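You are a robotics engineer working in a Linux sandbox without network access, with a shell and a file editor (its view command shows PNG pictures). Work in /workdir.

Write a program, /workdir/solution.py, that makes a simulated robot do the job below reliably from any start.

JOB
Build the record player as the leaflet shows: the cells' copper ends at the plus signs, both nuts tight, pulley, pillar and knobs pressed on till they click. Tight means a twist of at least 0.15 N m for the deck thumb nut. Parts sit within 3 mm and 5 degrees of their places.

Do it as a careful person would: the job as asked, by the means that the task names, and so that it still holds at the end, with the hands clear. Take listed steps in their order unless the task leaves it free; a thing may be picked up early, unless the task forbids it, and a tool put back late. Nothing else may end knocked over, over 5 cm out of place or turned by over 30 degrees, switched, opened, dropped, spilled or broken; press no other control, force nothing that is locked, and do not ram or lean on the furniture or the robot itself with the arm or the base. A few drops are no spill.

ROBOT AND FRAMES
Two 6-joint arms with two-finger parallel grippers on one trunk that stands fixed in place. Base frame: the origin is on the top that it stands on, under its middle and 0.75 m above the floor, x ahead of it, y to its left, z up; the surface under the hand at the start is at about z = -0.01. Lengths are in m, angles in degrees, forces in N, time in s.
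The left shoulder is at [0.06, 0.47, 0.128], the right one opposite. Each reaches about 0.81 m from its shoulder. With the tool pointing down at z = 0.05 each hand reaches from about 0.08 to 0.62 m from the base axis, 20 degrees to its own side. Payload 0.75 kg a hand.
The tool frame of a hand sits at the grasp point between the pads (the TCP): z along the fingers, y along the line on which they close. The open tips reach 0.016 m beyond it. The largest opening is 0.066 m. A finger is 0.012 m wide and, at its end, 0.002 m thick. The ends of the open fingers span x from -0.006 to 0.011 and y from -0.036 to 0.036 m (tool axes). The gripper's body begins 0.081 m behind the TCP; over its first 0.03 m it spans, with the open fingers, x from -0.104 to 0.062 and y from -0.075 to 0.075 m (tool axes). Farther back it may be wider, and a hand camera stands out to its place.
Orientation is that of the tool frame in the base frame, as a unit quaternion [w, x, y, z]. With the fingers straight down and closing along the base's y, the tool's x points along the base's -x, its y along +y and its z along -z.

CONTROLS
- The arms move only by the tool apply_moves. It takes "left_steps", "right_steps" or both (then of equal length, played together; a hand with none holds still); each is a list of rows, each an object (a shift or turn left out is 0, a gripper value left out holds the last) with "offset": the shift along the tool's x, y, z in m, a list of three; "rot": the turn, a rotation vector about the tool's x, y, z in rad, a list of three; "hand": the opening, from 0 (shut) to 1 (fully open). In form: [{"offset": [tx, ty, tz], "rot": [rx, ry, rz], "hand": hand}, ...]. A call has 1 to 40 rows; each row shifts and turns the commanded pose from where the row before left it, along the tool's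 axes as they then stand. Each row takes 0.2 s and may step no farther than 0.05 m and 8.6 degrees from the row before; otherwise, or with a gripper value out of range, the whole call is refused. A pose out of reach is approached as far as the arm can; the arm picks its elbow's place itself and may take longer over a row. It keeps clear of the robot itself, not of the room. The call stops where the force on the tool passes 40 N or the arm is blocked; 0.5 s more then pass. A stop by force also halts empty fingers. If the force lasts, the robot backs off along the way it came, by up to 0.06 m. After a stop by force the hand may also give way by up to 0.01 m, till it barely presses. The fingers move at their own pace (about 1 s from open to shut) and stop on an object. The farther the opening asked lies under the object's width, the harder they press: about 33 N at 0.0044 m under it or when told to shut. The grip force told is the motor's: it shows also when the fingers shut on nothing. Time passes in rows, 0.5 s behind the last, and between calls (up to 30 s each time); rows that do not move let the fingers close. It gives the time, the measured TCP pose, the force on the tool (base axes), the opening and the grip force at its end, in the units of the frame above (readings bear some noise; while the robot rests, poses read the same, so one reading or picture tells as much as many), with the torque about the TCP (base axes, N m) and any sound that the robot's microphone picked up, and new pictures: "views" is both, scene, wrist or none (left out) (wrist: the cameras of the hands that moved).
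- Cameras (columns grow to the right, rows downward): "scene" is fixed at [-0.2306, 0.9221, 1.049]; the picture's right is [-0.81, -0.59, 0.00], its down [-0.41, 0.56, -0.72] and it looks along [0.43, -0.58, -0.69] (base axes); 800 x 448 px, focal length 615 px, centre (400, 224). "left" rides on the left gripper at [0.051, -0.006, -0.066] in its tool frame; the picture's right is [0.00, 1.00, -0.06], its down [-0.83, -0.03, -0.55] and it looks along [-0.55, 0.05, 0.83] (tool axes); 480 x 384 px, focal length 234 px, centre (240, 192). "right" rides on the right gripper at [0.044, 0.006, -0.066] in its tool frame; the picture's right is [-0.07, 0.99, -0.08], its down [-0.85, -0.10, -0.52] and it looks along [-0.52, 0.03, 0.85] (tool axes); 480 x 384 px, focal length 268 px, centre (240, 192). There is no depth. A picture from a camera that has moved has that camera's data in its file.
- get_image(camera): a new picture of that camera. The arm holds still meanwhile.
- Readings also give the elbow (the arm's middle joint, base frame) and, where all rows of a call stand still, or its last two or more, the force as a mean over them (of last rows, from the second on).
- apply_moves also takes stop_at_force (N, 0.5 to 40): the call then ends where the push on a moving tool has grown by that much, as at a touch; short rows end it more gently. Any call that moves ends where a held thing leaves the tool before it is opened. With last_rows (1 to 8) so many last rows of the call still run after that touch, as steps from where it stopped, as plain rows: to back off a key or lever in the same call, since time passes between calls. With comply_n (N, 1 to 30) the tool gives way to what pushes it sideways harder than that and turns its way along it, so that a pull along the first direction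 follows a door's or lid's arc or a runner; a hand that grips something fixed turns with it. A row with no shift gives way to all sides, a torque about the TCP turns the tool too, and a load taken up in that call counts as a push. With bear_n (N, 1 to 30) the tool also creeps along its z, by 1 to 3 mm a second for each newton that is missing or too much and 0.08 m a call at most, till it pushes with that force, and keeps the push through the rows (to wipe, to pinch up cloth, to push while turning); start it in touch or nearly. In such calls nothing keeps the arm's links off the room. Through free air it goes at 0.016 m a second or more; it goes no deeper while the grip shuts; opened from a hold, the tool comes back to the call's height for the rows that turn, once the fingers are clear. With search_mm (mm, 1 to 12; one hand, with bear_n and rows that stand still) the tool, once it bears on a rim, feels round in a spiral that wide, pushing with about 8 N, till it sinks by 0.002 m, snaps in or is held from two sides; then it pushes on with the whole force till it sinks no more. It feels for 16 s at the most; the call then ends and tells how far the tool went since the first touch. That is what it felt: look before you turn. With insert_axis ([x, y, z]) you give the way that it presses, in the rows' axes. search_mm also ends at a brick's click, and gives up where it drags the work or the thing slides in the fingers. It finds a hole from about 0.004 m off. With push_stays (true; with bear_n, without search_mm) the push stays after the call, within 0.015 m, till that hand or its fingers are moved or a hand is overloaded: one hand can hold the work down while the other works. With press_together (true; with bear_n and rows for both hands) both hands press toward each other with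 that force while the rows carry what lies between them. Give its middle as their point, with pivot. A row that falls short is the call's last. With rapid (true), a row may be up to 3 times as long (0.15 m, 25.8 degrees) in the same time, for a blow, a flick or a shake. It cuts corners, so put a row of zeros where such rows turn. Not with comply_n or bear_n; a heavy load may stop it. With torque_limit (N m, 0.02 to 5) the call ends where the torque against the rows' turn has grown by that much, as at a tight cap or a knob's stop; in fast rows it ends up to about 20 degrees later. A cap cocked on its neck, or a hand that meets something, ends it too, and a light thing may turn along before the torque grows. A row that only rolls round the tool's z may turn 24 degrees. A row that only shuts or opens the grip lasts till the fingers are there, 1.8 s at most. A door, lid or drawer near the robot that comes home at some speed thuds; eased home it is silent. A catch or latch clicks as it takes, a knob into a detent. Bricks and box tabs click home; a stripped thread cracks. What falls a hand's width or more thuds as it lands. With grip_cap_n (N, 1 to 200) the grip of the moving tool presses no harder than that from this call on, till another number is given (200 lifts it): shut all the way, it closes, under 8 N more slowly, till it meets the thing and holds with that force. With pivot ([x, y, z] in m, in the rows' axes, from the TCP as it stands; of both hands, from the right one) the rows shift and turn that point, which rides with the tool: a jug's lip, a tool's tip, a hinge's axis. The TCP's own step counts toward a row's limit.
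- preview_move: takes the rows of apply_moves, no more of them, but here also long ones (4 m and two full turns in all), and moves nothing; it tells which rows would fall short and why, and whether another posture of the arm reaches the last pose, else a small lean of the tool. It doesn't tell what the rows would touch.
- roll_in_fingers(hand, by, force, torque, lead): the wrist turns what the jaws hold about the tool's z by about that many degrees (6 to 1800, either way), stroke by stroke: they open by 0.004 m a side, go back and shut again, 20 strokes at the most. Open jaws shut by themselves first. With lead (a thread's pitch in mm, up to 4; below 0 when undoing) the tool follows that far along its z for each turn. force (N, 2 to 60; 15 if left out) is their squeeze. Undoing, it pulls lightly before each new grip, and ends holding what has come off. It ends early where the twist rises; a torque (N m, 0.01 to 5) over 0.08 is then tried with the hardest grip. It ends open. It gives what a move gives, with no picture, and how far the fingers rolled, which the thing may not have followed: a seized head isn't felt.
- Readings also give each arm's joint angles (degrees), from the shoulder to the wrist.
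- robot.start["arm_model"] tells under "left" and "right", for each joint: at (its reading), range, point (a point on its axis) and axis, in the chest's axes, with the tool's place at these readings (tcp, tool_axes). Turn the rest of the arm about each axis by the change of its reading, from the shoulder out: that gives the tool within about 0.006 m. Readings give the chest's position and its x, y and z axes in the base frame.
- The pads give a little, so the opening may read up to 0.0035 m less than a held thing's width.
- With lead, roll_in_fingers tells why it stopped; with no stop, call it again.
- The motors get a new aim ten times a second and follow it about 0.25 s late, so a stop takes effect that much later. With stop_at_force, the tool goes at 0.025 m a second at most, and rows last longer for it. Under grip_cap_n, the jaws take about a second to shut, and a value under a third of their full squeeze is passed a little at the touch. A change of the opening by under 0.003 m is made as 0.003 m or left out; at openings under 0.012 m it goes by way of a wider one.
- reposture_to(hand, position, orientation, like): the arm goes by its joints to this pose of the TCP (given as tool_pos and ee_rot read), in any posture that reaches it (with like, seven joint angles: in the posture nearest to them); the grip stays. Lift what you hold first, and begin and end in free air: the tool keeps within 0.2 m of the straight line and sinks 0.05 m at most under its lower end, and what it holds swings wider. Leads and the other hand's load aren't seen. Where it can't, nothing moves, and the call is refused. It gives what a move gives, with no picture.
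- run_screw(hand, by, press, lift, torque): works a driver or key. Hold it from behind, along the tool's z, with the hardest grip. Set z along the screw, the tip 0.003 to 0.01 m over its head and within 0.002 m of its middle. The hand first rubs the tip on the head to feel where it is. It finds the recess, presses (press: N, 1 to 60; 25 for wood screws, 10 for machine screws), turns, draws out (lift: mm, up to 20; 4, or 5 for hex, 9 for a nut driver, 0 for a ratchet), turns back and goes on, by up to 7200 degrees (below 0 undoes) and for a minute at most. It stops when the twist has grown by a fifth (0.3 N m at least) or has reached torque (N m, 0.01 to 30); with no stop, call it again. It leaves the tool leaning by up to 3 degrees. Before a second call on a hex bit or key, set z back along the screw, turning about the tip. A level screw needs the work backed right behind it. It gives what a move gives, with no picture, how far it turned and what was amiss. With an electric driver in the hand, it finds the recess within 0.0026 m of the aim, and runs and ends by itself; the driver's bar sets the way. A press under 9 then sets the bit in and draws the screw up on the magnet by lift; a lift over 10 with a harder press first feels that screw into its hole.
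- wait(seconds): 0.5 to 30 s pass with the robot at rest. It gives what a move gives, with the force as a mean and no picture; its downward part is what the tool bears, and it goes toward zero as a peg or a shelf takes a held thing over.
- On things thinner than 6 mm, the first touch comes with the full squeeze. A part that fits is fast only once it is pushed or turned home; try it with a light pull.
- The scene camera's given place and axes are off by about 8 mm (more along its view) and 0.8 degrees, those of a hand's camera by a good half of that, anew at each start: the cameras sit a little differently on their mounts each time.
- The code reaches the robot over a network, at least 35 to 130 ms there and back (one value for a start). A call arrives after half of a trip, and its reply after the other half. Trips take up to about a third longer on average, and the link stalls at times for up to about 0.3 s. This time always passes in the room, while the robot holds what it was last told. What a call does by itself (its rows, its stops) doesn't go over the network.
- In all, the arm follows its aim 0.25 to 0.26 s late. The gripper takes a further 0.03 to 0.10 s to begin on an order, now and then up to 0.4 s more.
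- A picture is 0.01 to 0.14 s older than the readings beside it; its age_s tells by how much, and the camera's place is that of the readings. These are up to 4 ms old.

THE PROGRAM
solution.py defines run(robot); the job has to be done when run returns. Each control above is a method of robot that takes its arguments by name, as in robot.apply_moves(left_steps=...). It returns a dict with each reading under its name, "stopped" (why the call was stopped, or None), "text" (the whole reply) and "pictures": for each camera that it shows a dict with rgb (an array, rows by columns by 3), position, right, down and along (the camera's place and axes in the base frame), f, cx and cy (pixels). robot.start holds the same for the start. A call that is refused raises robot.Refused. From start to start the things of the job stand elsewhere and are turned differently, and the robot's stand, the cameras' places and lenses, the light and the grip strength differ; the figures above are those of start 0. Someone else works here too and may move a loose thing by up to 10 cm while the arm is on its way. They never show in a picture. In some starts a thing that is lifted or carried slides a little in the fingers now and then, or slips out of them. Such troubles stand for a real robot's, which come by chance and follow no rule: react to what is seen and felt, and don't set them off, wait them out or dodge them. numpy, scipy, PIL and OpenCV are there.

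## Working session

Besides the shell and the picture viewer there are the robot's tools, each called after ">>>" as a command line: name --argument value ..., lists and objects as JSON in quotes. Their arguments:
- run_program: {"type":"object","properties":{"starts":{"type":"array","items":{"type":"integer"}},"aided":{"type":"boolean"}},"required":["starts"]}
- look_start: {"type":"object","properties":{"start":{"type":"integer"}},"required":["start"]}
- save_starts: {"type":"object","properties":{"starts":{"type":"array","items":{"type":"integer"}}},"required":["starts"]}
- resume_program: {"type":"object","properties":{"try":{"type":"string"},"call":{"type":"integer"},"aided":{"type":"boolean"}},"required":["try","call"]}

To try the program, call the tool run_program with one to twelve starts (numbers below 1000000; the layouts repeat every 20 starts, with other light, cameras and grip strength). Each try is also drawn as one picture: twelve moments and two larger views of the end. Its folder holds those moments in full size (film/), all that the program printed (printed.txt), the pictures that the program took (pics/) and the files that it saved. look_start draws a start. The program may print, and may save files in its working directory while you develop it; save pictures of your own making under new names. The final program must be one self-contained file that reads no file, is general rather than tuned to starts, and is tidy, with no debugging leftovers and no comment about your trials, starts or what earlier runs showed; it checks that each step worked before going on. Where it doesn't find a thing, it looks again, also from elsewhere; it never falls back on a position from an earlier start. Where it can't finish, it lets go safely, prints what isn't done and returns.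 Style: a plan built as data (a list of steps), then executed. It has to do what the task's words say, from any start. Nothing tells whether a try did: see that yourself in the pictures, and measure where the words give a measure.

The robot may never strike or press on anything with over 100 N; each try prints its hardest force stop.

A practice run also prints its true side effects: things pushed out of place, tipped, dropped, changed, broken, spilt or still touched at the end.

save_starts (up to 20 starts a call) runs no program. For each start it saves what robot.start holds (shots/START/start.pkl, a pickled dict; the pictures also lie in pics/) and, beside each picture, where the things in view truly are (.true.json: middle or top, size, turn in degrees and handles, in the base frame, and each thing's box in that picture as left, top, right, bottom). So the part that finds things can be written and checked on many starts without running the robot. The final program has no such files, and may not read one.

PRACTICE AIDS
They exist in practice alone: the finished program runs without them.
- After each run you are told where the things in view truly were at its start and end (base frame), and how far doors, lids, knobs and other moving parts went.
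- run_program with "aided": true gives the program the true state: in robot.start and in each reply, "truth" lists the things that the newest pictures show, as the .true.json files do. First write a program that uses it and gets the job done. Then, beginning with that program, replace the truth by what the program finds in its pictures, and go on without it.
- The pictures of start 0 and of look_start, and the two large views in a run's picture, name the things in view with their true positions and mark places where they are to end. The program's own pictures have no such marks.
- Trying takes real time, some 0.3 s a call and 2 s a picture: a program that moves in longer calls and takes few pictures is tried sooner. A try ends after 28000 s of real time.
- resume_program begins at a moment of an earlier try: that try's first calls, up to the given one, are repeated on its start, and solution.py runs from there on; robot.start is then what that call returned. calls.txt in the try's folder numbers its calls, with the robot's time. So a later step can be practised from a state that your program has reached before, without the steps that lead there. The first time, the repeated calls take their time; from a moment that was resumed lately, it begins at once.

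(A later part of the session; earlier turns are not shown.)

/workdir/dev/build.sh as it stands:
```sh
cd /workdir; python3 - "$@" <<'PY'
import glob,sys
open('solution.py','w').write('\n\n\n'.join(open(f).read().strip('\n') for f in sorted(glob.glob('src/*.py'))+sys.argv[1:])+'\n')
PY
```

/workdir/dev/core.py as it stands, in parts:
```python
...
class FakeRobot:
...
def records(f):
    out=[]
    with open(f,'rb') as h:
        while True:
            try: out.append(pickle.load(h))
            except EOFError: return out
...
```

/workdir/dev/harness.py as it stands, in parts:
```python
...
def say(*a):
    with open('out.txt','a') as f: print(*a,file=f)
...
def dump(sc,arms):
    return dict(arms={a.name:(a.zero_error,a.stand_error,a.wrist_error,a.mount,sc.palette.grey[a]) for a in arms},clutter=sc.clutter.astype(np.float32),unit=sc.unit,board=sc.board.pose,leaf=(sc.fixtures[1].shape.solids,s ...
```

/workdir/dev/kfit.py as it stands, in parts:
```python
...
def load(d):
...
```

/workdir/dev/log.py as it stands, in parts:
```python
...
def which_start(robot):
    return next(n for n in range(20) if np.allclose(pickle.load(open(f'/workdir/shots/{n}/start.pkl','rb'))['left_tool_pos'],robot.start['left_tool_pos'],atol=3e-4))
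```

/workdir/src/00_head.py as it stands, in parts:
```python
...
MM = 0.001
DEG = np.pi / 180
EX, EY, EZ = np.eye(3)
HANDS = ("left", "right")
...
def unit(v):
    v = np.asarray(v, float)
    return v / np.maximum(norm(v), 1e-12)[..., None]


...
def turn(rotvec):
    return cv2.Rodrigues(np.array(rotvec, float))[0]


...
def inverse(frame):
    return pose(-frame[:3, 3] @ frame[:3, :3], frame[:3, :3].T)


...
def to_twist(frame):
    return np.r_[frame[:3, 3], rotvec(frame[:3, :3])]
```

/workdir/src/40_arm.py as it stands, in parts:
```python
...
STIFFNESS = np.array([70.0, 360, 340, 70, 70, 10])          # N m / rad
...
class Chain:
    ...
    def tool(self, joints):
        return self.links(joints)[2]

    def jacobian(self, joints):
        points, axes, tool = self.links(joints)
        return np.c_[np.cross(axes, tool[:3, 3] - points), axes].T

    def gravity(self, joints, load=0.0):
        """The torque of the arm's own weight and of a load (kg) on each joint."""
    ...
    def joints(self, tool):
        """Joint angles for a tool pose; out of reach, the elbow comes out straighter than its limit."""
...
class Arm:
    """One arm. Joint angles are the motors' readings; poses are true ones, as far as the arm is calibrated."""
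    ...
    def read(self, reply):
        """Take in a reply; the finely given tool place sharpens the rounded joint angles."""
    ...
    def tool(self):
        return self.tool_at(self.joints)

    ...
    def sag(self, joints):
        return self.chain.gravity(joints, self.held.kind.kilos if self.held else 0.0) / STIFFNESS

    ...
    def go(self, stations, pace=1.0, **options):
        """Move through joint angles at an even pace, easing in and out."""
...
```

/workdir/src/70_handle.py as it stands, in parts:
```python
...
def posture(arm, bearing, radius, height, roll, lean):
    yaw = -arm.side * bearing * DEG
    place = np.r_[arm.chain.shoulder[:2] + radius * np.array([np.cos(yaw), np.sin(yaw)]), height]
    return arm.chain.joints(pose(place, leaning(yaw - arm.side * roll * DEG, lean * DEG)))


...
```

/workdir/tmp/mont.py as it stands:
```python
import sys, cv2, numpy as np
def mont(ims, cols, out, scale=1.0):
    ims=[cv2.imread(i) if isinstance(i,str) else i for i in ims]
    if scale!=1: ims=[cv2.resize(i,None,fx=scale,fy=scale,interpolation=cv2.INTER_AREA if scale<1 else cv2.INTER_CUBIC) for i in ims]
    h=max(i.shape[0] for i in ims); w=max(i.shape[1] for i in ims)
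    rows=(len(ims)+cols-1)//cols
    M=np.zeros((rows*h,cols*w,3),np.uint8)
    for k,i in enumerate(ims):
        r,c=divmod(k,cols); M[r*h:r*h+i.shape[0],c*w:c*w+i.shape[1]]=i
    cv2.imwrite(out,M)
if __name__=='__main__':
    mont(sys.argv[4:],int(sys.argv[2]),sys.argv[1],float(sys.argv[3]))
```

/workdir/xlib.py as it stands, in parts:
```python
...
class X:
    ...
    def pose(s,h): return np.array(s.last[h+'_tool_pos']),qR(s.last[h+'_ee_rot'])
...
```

View /workdir/tmp/a.png

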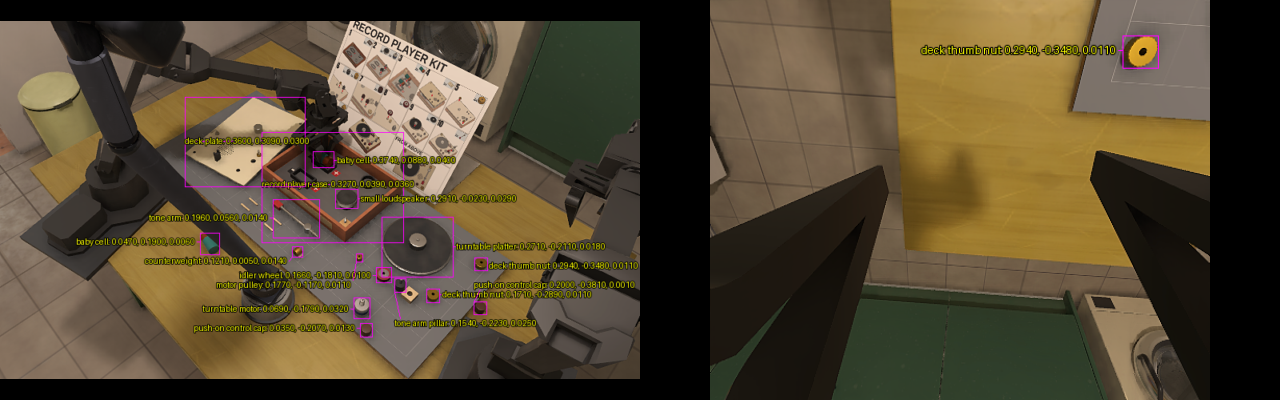

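```bash
cd /workdir && cat > dev/ik1.py <<'E'
exec(open('/workdir/dev/core.py').read())
D=[]
for st in (4,14,9,12):
    rb=FakeRobot(st); A={h:Arm(rb,h) for h in HANDS}
    for i,(h,q0,a0,aims,q,F,T,o,sq,k) in enumerate(records(f'runs/011_start{st}/moves.pkl')):
        a=A[h]; aim=aims[-1] if len(aims) else a0; J=a.chain.jacobian(q)
        if abs(aim-q).max()<4*DEG and not(st==4 and i in(2,4)): D.append(dict(st=st,h=h,i=i,q0=q0,q=q,a0=a0,aim=aim,aims=aims,J=J,tau=-np.r_[F,T]@J,g=a.chain.gravity(q),F=F))
E
python3 - <<'E'
exec(open('/workdir/dev/ik1.py').read())
for d in [d for d in D if d['st']==4 and 43<=d['i']<66]:
    e=d['aim']+d['g']/STIFFNESS-d['q']
    print(len(d['aims']),'dq',' '.join('%5.2f'%x for x in (d['q']-d['q0'])[:5]/DEG),' e',' '.join('%5.2f'%x for x in e[:5]/DEG),' tau',' '.join('%5.2f'%x for x in d['tau'][:5]))
for st in(4,14):
    S=[d for d in D if d['st']==st and d['h']=='left' and len(d['aims'])==2]
    E=np.array([np.r_[(d['aim']-d['q']),1] for d in S]); T=np.array([d['tau'] for d in S])
    K=np.linalg.lstsq(E,T,rcond=None)[0]; print(len(S)); print(K.T.round(0)[:,:6]); print('res',(T-E@K).std(0),'tau sd',T.std(0),'e sd',E.std(0)/DEG)
E
```

```text
2 dq  0.00  0.05 -0.02 -0.00 -1.10  e -0.16  0.54 -0.67 -0.31  0.50  tau  0.03  0.67  1.00  0.19  0.59
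2 dq -0.01  0.01 -0.03 -0.00  0.46  e -0.15  0.45 -0.64 -0.31  0.52  tau -0.19 -0.37 -1.05 -0.15 -0.81
2 dq  0.00 -0.01  0.04 -0.00 -0.05  e -0.15  0.44 -0.68 -0.31  0.57  tau -0.97  0.32  1.51 -0.21  1.28
2 dq  0.00  0.00  0.00  0.00  0.00  e -0.15  0.44 -0.68 -0.31  0.57  tau -1.07  1.39  2.32 -0.21  1.53
2 dq -0.01  0.08  0.32 -0.00 -0.52  e -0.13  0.54  0.41 -0.09 -0.16  tau -0.16  2.44  1.67  0.16  0.35
2 dq  0.01  0.00  0.27  0.10 -0.33  e -0.13  0.73  0.07 -0.20 -0.14  tau  0.07  1.68  0.67  0.08 -0.28
2 dq  0.03  0.04 -0.12  0.01 -0.09  e  0.35  0.74 -0.51 -0.35 -0.00  tau  0.50 -0.26 -2.47  0.05 -2.26
2 dq  0.01 -0.07  0.16  0.07 -0.26  e  0.13  0.97  0.73 -0.12 -0.36  tau -0.12  6.99  4.39  0.17  0.73
2 dq  0.02  0.01 -0.03  0.01  0.07  e  0.11 -0.93 -0.86 -0.07  0.51  tau  0.04 -1.99 -0.48 -0.03  0.57
2 dq -0.05 -0.14 -0.32 -0.38  1.40  e -0.19 -0.91 -0.62 -0.11  0.12  tau  0.33 -2.80 -1.73  0.05 -0.22
2 dq  0.01 -0.01  0.01  0.00  0.01  e -0.20 -0.90 -0.63  0.16  0.07  tau  0.00 -1.59 -0.30 -0.00  0.49
2 dq -0.01  0.00 -0.01 -0.00 -0.01  e -0.19 -0.90 -0.62  0.16  0.07  tau  0.08 -2.48 -1.64 -0.05 -0.28
2 dq -0.00  0.00 -0.09 -0.00  0.21  e -0.19 -0.91 -0.53  0.17 -0.14  tau -0.14 -2.35 -1.63 -0.12 -0.35
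2 dq -0.02 -0.01  0.56 -0.01 -0.64  e -0.12  0.63  0.17  0.06 -0.04  tau  0.47 -0.06 -1.98  0.06 -1.84
2 dq -0.02 -0.10  0.22 -0.00 -0.28  e -0.10  0.81  0.35  0.05 -0.23  tau -0.81  5.30  4.31 -0.01  1.38
2 dq -0.03 -0.02  0.02  0.09 -0.12  e -0.07  0.92  0.86 -0.00 -0.51  tau  0.22  5.12  3.12  0.51  0.32
2 dq -0.06 -0.07 -0.21  0.01  0.62  e -0.01 -0.86 -0.68  0.00 -0.05  tau  0.16 -1.97 -0.48  0.00  0.54
2 dq  0.22  0.00 -0.51  0.01  0.18  e  0.22  1.05 -1.43  0.01  0.53  tau -0.03 -0.72 -2.25 -0.06 -1.85
2 dq  0.02  0.37 -0.75  0.11  0.42  e -0.26  0.69 -0.69 -0.09  0.11  tau -0.27 -2.15 -4.05 -0.27 -2.87
2 dq -0.03  0.14 -0.26 -0.01  0.27  e -0.23  0.55 -0.43 -0.30 -0.20  tau -0.03 -2.43 -4.07 -0.16 -2.76
2 dq -0.01 -0.05  0.72 -0.00 -0.80  e -0.22  0.53 -0.09 -0.30  0.15  tau -0.29  1.30  1.41 -0.01  0.73
2 dq -0.04 -0.04  0.45 -0.01 -0.53  e -0.10  0.66  0.28 -0.08 -0.15  tau -0.18  4.90  4.46  0.15  1.87
2 dq  0.00 -0.03  0.07 -0.00 -0.21  e -0.10  0.77  0.21 -0.08 -0.24  tau -0.57  5.20  4.28 -0.14  1.51
208
[[ 42.   5. -23.  17. -27.   5.]
 [ 60.  74. 279.  76. 220. -33.]
 [ 57. -36. 360.  71. 396. -41.]
 [ 15.   1.  10.  11.   8.   5.]
 [ 25. -75. 209.  33. 276. -22.]
 [ -1.   0.   1.   6.   1.  11.]]
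res [0.33 1.26 1.47 0.11 0.84 0.05] tau sd [0.38 2.8  2.77 0.15 1.7  0.08] e sd [0.18 0.76 0.54 0.15 0.3  0.33 0.  ]
207
[[ 65.   3.  -8.  13.   3.  -5.]
 [  8.  99. 162.  22.  66. -15.]
 [-27. -11. 255.  26. 194. -12.]
 [ 19.   1.   7.  12.   7.   5.]
 [-24. -54. 121.  13. 120.  -3.]
 [ -2.  -1.   0.   8.  -1.  10.]]
res [0.27 0.86 1.07 0.12 0.5  0.05] tau sd [0.32 2.21 2.11 0.14 1.16 0.07] e sd [0.14 0.77 0.54 0.11 0.3  0.26 0.  ]
```

```bash
cd /workdir && cat > body.py <<'E'
def run(robot):
    st=which_start(robot); arm=Arm(robot,'left'); L=[]; rng=np.random.default_rng(st)
    r={0:.35,1:.47,2:.55,3:.47}[st]
    arm.go([posture(arm,10,r,.16,30,0)])
    cmd=arm.chain.tool(arm.aim)
    def mv(tag,*tw):
        nonlocal cmd
        rows=[]; C=[]
        for t in tw:
            t=np.array(t,float); new=pose(cmd[:3,3]+t[:3],turn(t[3:])@cmd[:3,:3]); s=to_twist(inverse(cmd)@new); cmd=new; C.append(cmd)
            rows.append({'offset':s[:3].tolist(),'rot':s[3:].tolist()} if t.any() else {})
        rep=robot.apply_moves(left_steps=rows); arm.read(rep); L.append((tag,C,arm.joints,arm.force,arm.torque,rep['t']))
        pickle.dump(L,open('ik.pkl','wb'))
    rad=unit((cmd[:3,3]-arm.chain.shoulder)*(1,1,0)); tan=np.cross(EZ,rad); Z=np.zeros(3)
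    mv('start',np.zeros(6))
    if st<3:
        for tag,d,pre,step,n in (('tan',np.r_[tan,Z],8*MM,.3*MM,14),('rad',np.r_[-rad,Z],8*MM,.3*MM,14),('down',np.r_[-EZ,Z],16*MM,.3*MM,10),('roll',np.r_[Z,EZ],2*DEG,.1*DEG,12),('pitch',np.r_[Z,tan],2*DEG,.1*DEG,12)):
            mv(tag,d*pre/2,d*pre/2)
            for i in range(n): mv(tag,d*step)
        x=np.zeros(6)
        for i in range(110):
            new=.75*x+rng.normal(size=6)*np.r_[3*MM,3*MM,7*MM,.8*DEG,.8*DEG,.8*DEG]*rng.choice([.3,1]); d=new-x; x=new
            mv('rand',*[[d],[d/2,d/2],[d,0*d,0*d]][i%3])
    else:
        q0=arm.aim
        for i in range(40):
            aim=q0+rng.normal(size=6)*1.2*DEG; T=arm.chain.tool(aim); qq=Rotation.from_matrix(T[:3,:3]).as_quat()
            try:
                rep=robot.reposture_to(hand='left',position=T[:3,3].tolist(),orientation=np.roll(qq,1).tolist()); arm.read(rep); L.append(('repo',[T],arm.joints,arm.force,arm.torque,rep['t']))
            except robot.Refused as e: say(e)
        pickle.dump(L,open('ik.pkl','wb'))
E
bash dev/build.sh dev/harness.py dev/log.py body.py
```

```text
(no output)
```

>>> run_program --starts '[0,1,2,3]' --aided true

```text
start 0: the program ran to its end; ended at 163 s after 179 calls; force stops 0; side effects: none; picture: runs/012_start0/film.png
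truly, at the start (base frame, m): record player case middle [0.435, 0.076, 0.033], turned -90.0 degrees; turntable motor middle [0.237, -0.114, 0.028], turned -93.0 degrees; small loudspeaker middle [0.2, -0.255, 0.016], turned -124.0 degrees; baby cell middle [0.301, 0.166, 0.014], turned -93.0 degrees; baby cell middle [0.259, 0.093, 0.014], turned 87.0 degrees; deck plate middle [0.397, 0.37, 0.026], turned 167.0 degrees; idler wheel middle [0.316, -0.173, 0.007], turned -93.0 degrees; turntable platter middle [0.448, -0.184, 0.014], turned 166.0 degrees; tone arm middle [0.151, 0.172, -0.001], turned -128.0 degrees; counterweight middle [0.222, 0.283, 0.01], turned 93.0 degrees; deck thumb nut middle [0.404, -0.327, 0.008], turned 165.0 degrees; deck thumb nut middle [0.462, -0.323, 0.008], turned 124.0 degrees; motor pulley middle [0.315, -0.109, 0.008], turned -93.0 degrees; tone arm pillar middle [0.335, -0.225, 0.013], turned -171.0 degrees; push-on control cap middle [0.246, -0.331, 0.01], turned -50.0 degrees; push-on control cap middle [0.342, -0.356, -0.002], turned -175.0 degrees
truly, at the end (base frame, m): record player case middle [0.435, 0.076, 0.033], turned -90.0 degrees; turntable motor middle [0.237, -0.114, 0.028], turned -93.0 degrees; small loudspeaker middle [0.2, -0.255, 0.016], turned -124.0 degrees; baby cell middle [0.301, 0.166, 0.014], turned -93.0 degrees; baby cell middle [0.259, 0.093, 0.014], turned 87.0 degrees; deck plate middle [0.397, 0.37, 0.026], turned 167.0 degrees; idler wheel middle [0.316, -0.173, 0.007], turned -93.0 degrees; turntable platter middle [0.448, -0.184, 0.014], turned 166.0 degrees; tone arm middle [0.151, 0.172, -0.001], turned -128.0 degrees; counterweight middle [0.222, 0.283, 0.01], turned 93.0 degrees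; deck thumb nut middle [0.404, -0.327, 0.008], turned 165.0 degrees; deck thumb nut middle [0.462, -0.323, 0.008], turned 124.0 degrees; motor pulley middle [0.315, -0.109, 0.008], turned -93.0 degrees; tone arm pillar middle [0.335, -0.225, 0.013], turned -171.0 degrees; push-on control cap middle [0.246, -0.331, 0.01], turned -50.0 degrees; push-on control cap middle [0.342, -0.356, -0.002], turned -175.0 degrees

start 1: the program ran to its end; ended at 167 s after 179 calls; force stops 0; side effects: none; picture: runs/012_start1/film.png
truly, at the start (base frame, m): record player case middle [0.36, -0.003, 0.032], turned -101.0 degrees; turntable motor middle [0.148, -0.153, 0.027], turned -103.0 degrees; small loudspeaker middle [0.135, -0.229, 0.015], turned -103.0 degrees; baby cell middle [0.136, 0.177, 0.003], turned -40.0 degrees; baby cell middle [0.128, 0.102, 0.003], turned 74.0 degrees; deck plate middle [0.377, 0.273, 0.026], turned 168.0 degrees; idler wheel middle [0.215, -0.222, 0.007], turned -103.0 degrees; turntable platter middle [0.321, -0.241, 0.014], turned 120.0 degrees; tone arm middle [0.238, 0.007, 0.011], turned 167.0 degrees; counterweight middle [0.32, 0.167, 0.011], turned 167.0 degrees; deck thumb nut middle [0.282, -0.368, 0.008], turned 71.0 degrees; deck thumb nut middle [0.316, -0.377, 0.008], turned -98.0 degrees; motor pulley middle [0.224, -0.161, 0.008], turned -103.0 degrees; tone arm pillar middle [0.224, -0.289, 0.021], turned -172.0 degrees; push-on control cap middle [0.091, -0.354, 0.01], turned -34.0 degrees; push-on control cap middle [0.215, -0.372, 0.01], turned -97.0 degrees
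truly, at the end (base frame, m): record player case middle [0.36, -0.003, 0.032], turned -101.0 degrees; turntable motor middle [0.148, -0.153, 0.027], turned -103.0 degrees; small loudspeaker middle [0.135, -0.229, 0.015], turned -103.0 degrees; baby cell middle [0.136, 0.177, 0.003], turned -40.0 degrees; baby cell middle [0.128, 0.102, 0.003], turned 74.0 degrees; deck plate middle [0.377, 0.273, 0.026], turned 168.0 degrees; idler wheel middle [0.215, -0.222, 0.007], turned -103.0 degrees; turntable platter middle [0.321, -0.241, 0.014], turned 120.0 degrees; tone arm middle [0.238, 0.007, 0.011], turned 167.0 degrees; counterweight middle [0.32, 0.167, 0.011], turned 167.0 degrees; deck thumb nut middle [0.282, -0.368, 0.008], turned 71.0 degrees; deck thumb nut middle [0.316, -0.377, 0.008], turned -98.0 degrees; motor pulley middle [0.224, -0.161, 0.008], turned -103.0 degrees; tone arm pillar middle [0.224, -0.289, 0.021], turned -172.0 degrees; push-on control cap middle [0.091, -0.354, 0.01], turned -34.0 degrees; push-on control cap middle [0.215, -0.372, 0.01], turned -97.0 degrees

start 2: the program ran to its end; ended at 164 s after 179 calls; force stops 0; side effects: none; picture: runs/012_start2/film.png
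truly, at the start (base frame, m): record player case middle [0.424, -0.004, 0.04], turned -89.0 degrees; turntable motor middle [0.224, -0.203, 0.035], turned -90.0 degrees; small loudspeaker middle [0.252, -0.465, 0.011], turned 66.0 degrees; baby cell middle [0.228, 0.137, 0.022], turned 2.0 degrees; baby cell middle [0.154, 0.075, 0.016], turned 7.0 degrees; deck plate middle [0.359, 0.279, 0.034], turned 180.0 degrees; idler wheel middle [0.307, -0.257, 0.014], turned -90.0 degrees; turntable platter middle [0.439, -0.295, 0.021], turned 59.0 degrees; tone arm middle [0.279, -0.021, 0.018], turned 180.0 degrees; counterweight middle [0.187, 0.021, 0.017], turned 30.0 degrees; deck thumb nut middle [0.47, -0.402, 0.015], turned -107.0 degrees; deck thumb nut middle [0.321, -0.416, 0.015], turned 88.0 degrees; motor pulley middle [0.303, -0.193, 0.015], turned -90.0 degrees; tone arm pillar middle [0.348, -0.293, 0.02], turned 31.0 degrees; push-on control cap middle [0.28, -0.298, 0.017], turned -104.0 degrees; push-on control cap middle [0.4, -0.386, 0.017], turned 60.0 degrees
truly, at the end (base frame, m): record player case middle [0.424, -0.004, 0.04], turned -89.0 degrees; turntable motor middle [0.224, -0.203, 0.035], turned -90.0 degrees; small loudspeaker middle [0.252, -0.465, 0.011], turned 66.0 degrees; baby cell middle [0.228, 0.137, 0.022], turned 2.0 degrees; baby cell middle [0.154, 0.075, 0.016], turned 7.0 degrees; deck plate middle [0.359, 0.279, 0.034], turned 180.0 degrees; idler wheel middle [0.307, -0.257, 0.014], turned -90.0 degrees; turntable platter middle [0.439, -0.295, 0.021], turned 59.0 degrees; tone arm middle [0.279, -0.021, 0.018], turned 180.0 degrees; counterweight middle [0.187, 0.021, 0.017], turned 30.0 degrees; deck thumb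 nut middle [0.47, -0.402, 0.015], turned -107.0 degrees; deck thumb nut middle [0.321, -0.416, 0.015], turned 88.0 degrees; motor pulley middle [0.303, -0.193, 0.015], turned -90.0 degrees; tone arm pillar middle [0.348, -0.293, 0.02], turned 31.0 degrees; push-on control cap middle [0.28, -0.298, 0.017], turned -104.0 degrees; push-on control cap middle [0.4, -0.386, 0.017], turned 60.0 degrees

start 3: the program ran to its end; ended at 38 s after 42 calls; force stops 0; side effects: none; picture: runs/012_start3/film.png
truly, at the start (base frame, m): record player case middle [0.391, 0.032, 0.037], turned -81.0 degrees; turntable motor middle [0.188, -0.149, 0.032], turned -92.0 degrees; small loudspeaker middle [0.095, -0.253, 0.008], turned -69.0 degrees; baby cell middle [0.101, 0.108, 0.007], turned -62.0 degrees; baby cell middle [0.206, 0.056, 0.019], turned 88.0 degrees; deck plate middle [0.35, 0.303, 0.03], turned -174.0 degrees; idler wheel middle [0.268, -0.205, 0.011], turned -92.0 degrees; turntable platter middle [0.388, -0.246, 0.018], turned 123.0 degrees; tone arm middle [0.248, 0.025, 0.015], turned 178.0 degrees; counterweight middle [0.137, 0.107, 0.002], turned -116.0 degrees; deck thumb nut middle [0.328, -0.37, 0.012], turned 92.0 degrees; deck thumb nut middle [0.448, -0.35, 0.012], turned -161.0 degrees; motor pulley middle [0.265, -0.143, 0.012], turned -92.0 degrees; tone arm pillar middle [0.265, -0.272, 0.029], turned 108.0 degrees; push-on control cap middle [0.197, -0.336, 0.014], turned -74.0 degrees; push-on control cap middle [0.279, -0.359, 0.014], turned -123.0 degrees
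truly, at the end (base frame, m): record player case middle [0.391, 0.032, 0.037], turned -81.0 degrees; turntable motor middle [0.188, -0.149, 0.032], turned -92.0 degrees; small loudspeaker middle [0.095, -0.253, 0.008], turned -69.0 degrees; baby cell middle [0.101, 0.108, 0.007], turned -62.0 degrees; baby cell middle [0.206, 0.056, 0.019], turned 88.0 degrees; deck plate middle [0.35, 0.303, 0.03], turned -174.0 degrees; idler wheel middle [0.268, -0.205, 0.011], turned -92.0 degrees; turntable platter middle [0.388, -0.246, 0.018], turned 123.0 degrees; tone arm middle [0.248, 0.025, 0.015], turned 178.0 degrees; counterweight middle [0.137, 0.107, 0.002], turned -116.0 degrees; deck thumb nut middle [0.328, -0.37, 0.012], turned 92.0 degrees; deck thumb nut middle [0.448, -0.35, 0.012], turned -161.0 degrees; motor pulley middle [0.265, -0.143, 0.012], turned -92.0 degrees; tone arm pillar middle [0.265, -0.272, 0.029], turned 108.0 degrees; push-on control cap middle [0.197, -0.336, 0.014], turned -74.0 degrees; push-on control cap middle [0.279, -0.359, 0.014], turned -123.0 degrees
```

```bash
cd /workdir && python3 - <<'E'
exec(open('/workdir/dev/core.py').read())
for st in range(4):
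    a=Arm(FakeRobot(st),'left'); L=pickle.load(open(f'runs/012_start{st}/ik.pkl','rb')); print(st,L[-1][-1])
    Q=np.array([l[2] for l in L]); T=a.chain.tool(Q); rad=unit((T[0,:3,3]-a.chain.shoulder)*(1,1,0))
    for tag,f in (('tan',T[:,:3,3]@np.cross(EZ,rad)/MM),('rad',-T[:,:3,3]@rad/MM),('down',-T[:,2,3]/MM),('roll',Q[:,5]/DEG),('pitch',Q[:,4]/DEG)):
        i=[k for k,l in enumerate(L) if l[0]==tag]
        if i: print(' ',tag,' '.join('%.1f'%x for x in np.diff(f[[i[0]-1]+i])))
    E=np.array([a.chain.joints(l[1][-1])+a.sag(l[2])-l[2] for l in L])[1:]/DEG; dq=np.diff(Q,axis=0)/DEG
    print('  ',' '.join('j%d %.2f±%.2f %.2f±%.2f |'%(j+1,E[dq[:,j]>.15,j].mean(),E[dq[:,j]>.15,j].std(),E[dq[:,j]<-.15,j].mean(),E[dq[:,j]<-.15,j].std()) for j in range(6)))
E
```

```text
0 162.7
  tan 7.7 0.7 0.0 0.0 1.6 0.0 1.1 0.0 0.0 0.0 1.1 0.0 0.3 0.0 1.0
  rad 6.8 0.4 0.1 0.2 0.0 1.5 0.0 0.0 0.0 0.0 1.3 0.1 0.0 0.5 0.0
  down 11.4 0.3 0.2 1.0 0.0 0.0 0.0 0.6 0.0 0.0 0.4
  roll -1.3 0.0 0.0 -0.4 0.0 0.0 0.0 0.0 -0.4 -0.1 0.0 0.0 -0.3
  pitch 1.9 0.2 0.0 0.0 0.0 0.6 0.0 0.0 0.0 0.2 0.0 0.3 0.1
   j1 0.29±0.17 -0.37±0.09 | j2 0.50±0.13 -0.45±0.10 | j3 0.30±0.19 -0.72±0.27 | j4 -0.11±0.13 -0.32±0.12 | j5 0.06±0.17 -0.20±0.16 | j6 0.36±0.23 -0.23±0.20 |
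1 166.6
  tan 8.4 0.0 0.3 0.0 0.8 0.0 1.2 0.2 0.8 0.0 0.1 0.0 0.0 1.7 0.0
  rad 8.7 0.8 0.0 0.0 0.0 0.0 0.3 0.4 0.6 0.0 0.0 0.5 0.7 0.0 1.2
  down 12.9 0.2 -0.1 1.1 0.0 -0.0 0.0 0.0 0.0 0.7 0.7
  roll -1.7 0.0 0.0 0.0 -0.7 0.0 0.0 0.0 0.0 0.0 -0.1 0.0 0.0
  pitch 2.9 0.1 -0.0 0.0 -0.0 0.8 0.1 -0.1 -0.0 0.0 0.0 0.0 0.8
   j1 0.37±0.08 -0.31±0.12 | j2 0.64±0.15 -0.63±0.11 | j3 0.20±0.28 -0.76±0.32 | j4 -0.08±0.15 -0.32±0.09 | j5 0.10±0.23 -0.02±0.21 | j6 0.26±0.14 -0.24±0.16 |
2 163.5
  tan 8.0 0.0 0.9 0.0 0.0 1.2 -0.1 0.1 0.0 1.0 0.0 0.0 1.2 0.0 0.2
  rad 6.6 0.1 0.0 1.0 0.0 0.0 0.9 0.1 0.9 0.1 0.0 1.0 0.0 1.2 0.0
  down 16.1 0.5 0.0 0.0 0.0 0.5 0.0 0.0 0.0 1.5 -0.1
  roll -1.2 -0.1 0.0 0.0 0.0 -0.4 -0.1 0.0 0.0 -0.3 0.0 0.0 0.0
  pitch 3.9 0.0 0.0 -0.0 0.0 1.4 0.1 0.0 0.0 0.0 0.0 0.0 1.5
   j1 0.33±0.06 -0.37±0.05 | j2 1.32±0.33 -0.30±0.38 | j3 -0.60±0.43 -1.71±0.50 | j4 -0.08±0.15 -0.31±0.16 | j5 0.64±0.33 0.35±0.27 | j6 0.36±0.20 -0.30±0.13 |
3 38.0
   j1 0.21±0.10 -0.19±0.09 | j2 0.75±0.12 -0.64±0.32 | j3 0.51±0.29 -0.31±0.15 | j4 0.22±0.14 -0.22±0.11 | j5 0.13±0.18 -0.07±0.13 | j6 0.34±0.10 -0.31±0.23 |
```

```bash
cd /workdir && python3 - <<'E'
exec(open('/workdir/dev/core.py').read())
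for st in (1,2):
    a=Arm(FakeRobot(st),'left'); L=pickle.load(open(f'runs/012_start{st}/ik.pkl','rb'))
    Q=np.array([l[2] for l in L]); A=a.chain.joints(np.array([l[1][-1] for l in L]))
    for i in list(range(1,31))+list(range(42,68)):
        d=(Q[i]-Q[i-1])/DEG
        if abs(d).max()>.03 or L[i][0]!=L[i-1][0]: print(i,L[i][0][:4],' '.join('%5.2f'%x for x in d),'  e',' '.join('%5.2f'%x for x in (A[i]+a.sag(Q[i])-Q[i])/DEG))
    print()
E
```

```text
1 tan  1.04 -0.09  0.24 -0.03 -0.16  1.00   e  0.34 -0.89  0.61 -0.12 -0.09  0.32
2 tan  0.00  0.01 -0.01  0.00 -0.01  0.10   e  0.38 -0.90  0.61 -0.12 -0.08  0.26
3 tan  0.03 -0.01  0.10  0.01 -0.19  0.00   e  0.38 -0.89  0.51 -0.13  0.11  0.30
5 tan  0.10 -0.05  0.13  0.00 -0.00  0.10   e  0.35 -0.84  0.37 -0.14  0.11  0.27
7 tan  0.14 -0.09  0.06  0.02 -0.04  0.10   e  0.29 -0.75  0.30 -0.15  0.15  0.25
9 tan  0.10 -0.08  0.10 -0.00  0.04  0.10   e  0.25 -0.67  0.20 -0.16  0.11  0.22
14 tan  0.21 -0.01 -0.02  0.00 -0.01  0.20   e  0.21 -0.65  0.20 -0.18  0.13  0.21
16 rad  0.05 -1.77  2.84 -0.02 -0.98  0.10   e  0.23 -0.61 -0.03 -0.16  0.21  0.17
17 rad  0.10 -0.20  0.23 -0.00 -0.07  0.10   e  0.13 -0.48 -0.16 -0.16  0.25  0.07
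22 rad -0.02 -0.10  0.08 -0.01 -0.02  0.00   e  0.14 -0.67  0.24 -0.16  0.10  0.08
23 rad  0.01 -0.06  0.10  0.00 -0.02  0.00   e  0.13 -0.68  0.23 -0.16  0.09  0.08
24 rad  0.00 -0.08  0.22  0.00 -0.09  0.00   e  0.13 -0.66  0.11 -0.16  0.15  0.08
27 rad  0.00 -0.21  0.10  0.00  0.00  0.00   e  0.14 -0.64  0.30 -0.16  0.05  0.08
28 rad -0.00 -0.10  0.22 -0.00 -0.08  0.00   e  0.14 -0.61  0.17 -0.16  0.10  0.09
30 rad  0.01 -0.26  0.45  0.01 -0.21  0.00   e  0.13 -0.47 -0.10 -0.17  0.25  0.09
42 roll -0.02  0.02  0.13 -0.01 -0.07 -1.70   e  0.11 -0.03 -0.27 -0.09  0.32 -0.25
44 roll  0.03  0.01 -0.00  0.01  0.27  0.00   e  0.08 -0.05 -0.26 -0.09  0.06 -0.45
46 roll -0.02 -0.02  0.12  0.19 -0.45 -0.70   e  0.10 -0.03 -0.38 -0.28  0.51  0.04
48 roll  0.00  0.02 -0.01  0.00  0.18  0.00   e  0.10 -0.05 -0.36 -0.27  0.33 -0.16
51 roll -0.00  0.02 -0.06 -0.00  0.12  0.00   e  0.09 -0.05 -0.31 -0.26  0.20 -0.47
52 roll  0.00  0.00  0.00  0.00  0.00 -0.10   e  0.08 -0.05 -0.31 -0.26  0.20 -0.47
55 pitc  0.02  0.81 -1.97  0.01  2.92 -0.40   e  0.03  0.57 -0.55 -0.21  0.01 -0.30
56 pitc  0.00  0.05 -0.07  0.00  0.07  0.00   e  0.03  0.59 -0.59 -0.21  0.08 -0.30
58 pitc -0.00  0.01 -0.02 -0.00  0.03  0.00   e  0.04  0.75 -0.81 -0.20  0.34 -0.31
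59 pitc  0.00 -0.02  0.01  0.00 -0.03  0.00   e  0.04  0.84 -0.94 -0.19  0.51 -0.31
60 pitc -0.00  0.47 -0.59 -0.00  0.82 -0.10   e  0.04  0.45 -0.46 -0.19 -0.18 -0.21
61 pitc  0.00  0.07 -0.14  0.00  0.09  0.00   e  0.04  0.46 -0.44 -0.19 -0.13 -0.21
62 pitc -0.02  0.01  0.03 -0.01 -0.08  0.00   e  0.05  0.52 -0.58 -0.18  0.09 -0.21
67 pitc  0.01  0.41 -0.43  0.00  0.77  0.00   e  0.04  0.48 -0.70 -0.17 -0.00 -0.22

1 tan  0.84  0.12 -0.00 -0.02 -0.02  0.80   e  0.39  0.67  0.05 -0.40  0.05  0.66
3 tan  0.09 -0.09  0.11 -0.00  0.01  0.20   e  0.36  0.76 -0.07 -0.40  0.05  0.53
6 tan  0.12 -0.02  0.31  0.01 -0.28  0.10   e  0.33  0.79 -0.39 -0.41  0.33  0.52
7 tan -0.01 -0.03  0.19 -0.00  0.01  0.10   e  0.37  0.82 -0.58 -0.41  0.33  0.45
10 tan  0.10 -0.00 -0.01  0.00 -0.11  0.10   e  0.35  0.83 -0.59 -0.41  0.45  0.45
13 tan  0.12  0.05 -0.07  0.01  0.10  0.10   e  0.32  0.79 -0.54 -0.42  0.35  0.44
15 tan  0.02  0.07 -0.13  0.01  0.27  0.00   e  0.37  0.72 -0.42 -0.43  0.09  0.50
16 rad  0.11 -2.34  6.59 -0.10 -3.28  0.10   e  0.28 -0.69 -0.08 -0.33  0.17  0.42
17 rad -0.00 -0.00  0.05 -0.00 -0.01  0.00   e  0.28 -0.82  0.10 -0.33  0.07  0.42
19 rad -0.02 -0.41  0.58 -0.01 -0.21  0.00   e  0.31 -0.65 -0.04 -0.32  0.08  0.42
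22 rad  0.01 -0.44  0.93  0.00 -0.53  0.00   e  0.30 -0.57 -0.32 -0.33  0.32  0.42
23 rad -0.00 -0.03  0.06  0.00 -0.03  0.00   e  0.30 -0.66 -0.16 -0.33  0.26  0.42
24 rad -0.00 -0.35  0.59 -0.00 -0.25  0.00   e  0.30 -0.44 -0.53 -0.33  0.41  0.42
27 rad  0.01 -0.35  0.61  0.00 -0.26  0.00   e  0.29 -0.43 -0.52 -0.33  0.38  0.43
29 rad -0.02 -0.38  0.61 -0.01 -0.20  0.00   e  0.31 -0.29 -0.72 -0.32  0.39  0.43
42 roll -0.01  0.01 -0.01 -0.00 -0.01 -1.20   e  0.30 -0.37 -0.50 -0.29  0.32 -0.29
43 roll  0.00 -0.06  0.20  0.00 -0.27 -0.10   e  0.30 -0.31 -0.70 -0.29  0.59 -0.29
44 roll -0.00 -0.03  0.05  0.00 -0.03  0.00   e  0.30 -0.29 -0.76 -0.29  0.62 -0.39
47 roll  0.00  0.03 -0.06  0.00  0.22 -0.40   e  0.29 -0.31 -0.69 -0.28  0.40 -0.29
48 roll  0.01  0.02 -0.02  0.00  0.27 -0.10   e  0.29 -0.33 -0.68 -0.28  0.13 -0.29
51 roll  0.01 -0.05  0.08  0.01 -0.39 -0.30   e  0.27 -0.29 -0.76 -0.28  0.52 -0.29
55 pitc -0.01  0.90 -3.57 -0.00  3.88 -0.40   e  0.26  1.24 -1.56 -0.23  0.60 -0.20
56 pitc -0.00  0.01 -0.02 -0.00  0.03  0.00   e  0.26  1.35 -1.77 -0.23  0.77 -0.20
60 pitc  0.00  0.91 -1.59  0.00  1.41  0.00   e  0.25  0.98 -1.12 -0.22  0.19 -0.20
61 pitc  0.00  0.03 -0.10  0.00  0.08  0.00   e  0.25  1.08 -1.26 -0.22  0.32 -0.20
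67 pitc  0.00  0.99 -1.71  0.00  1.50  0.00   e  0.25  0.91 -1.05 -0.21  0.09 -0.19
```

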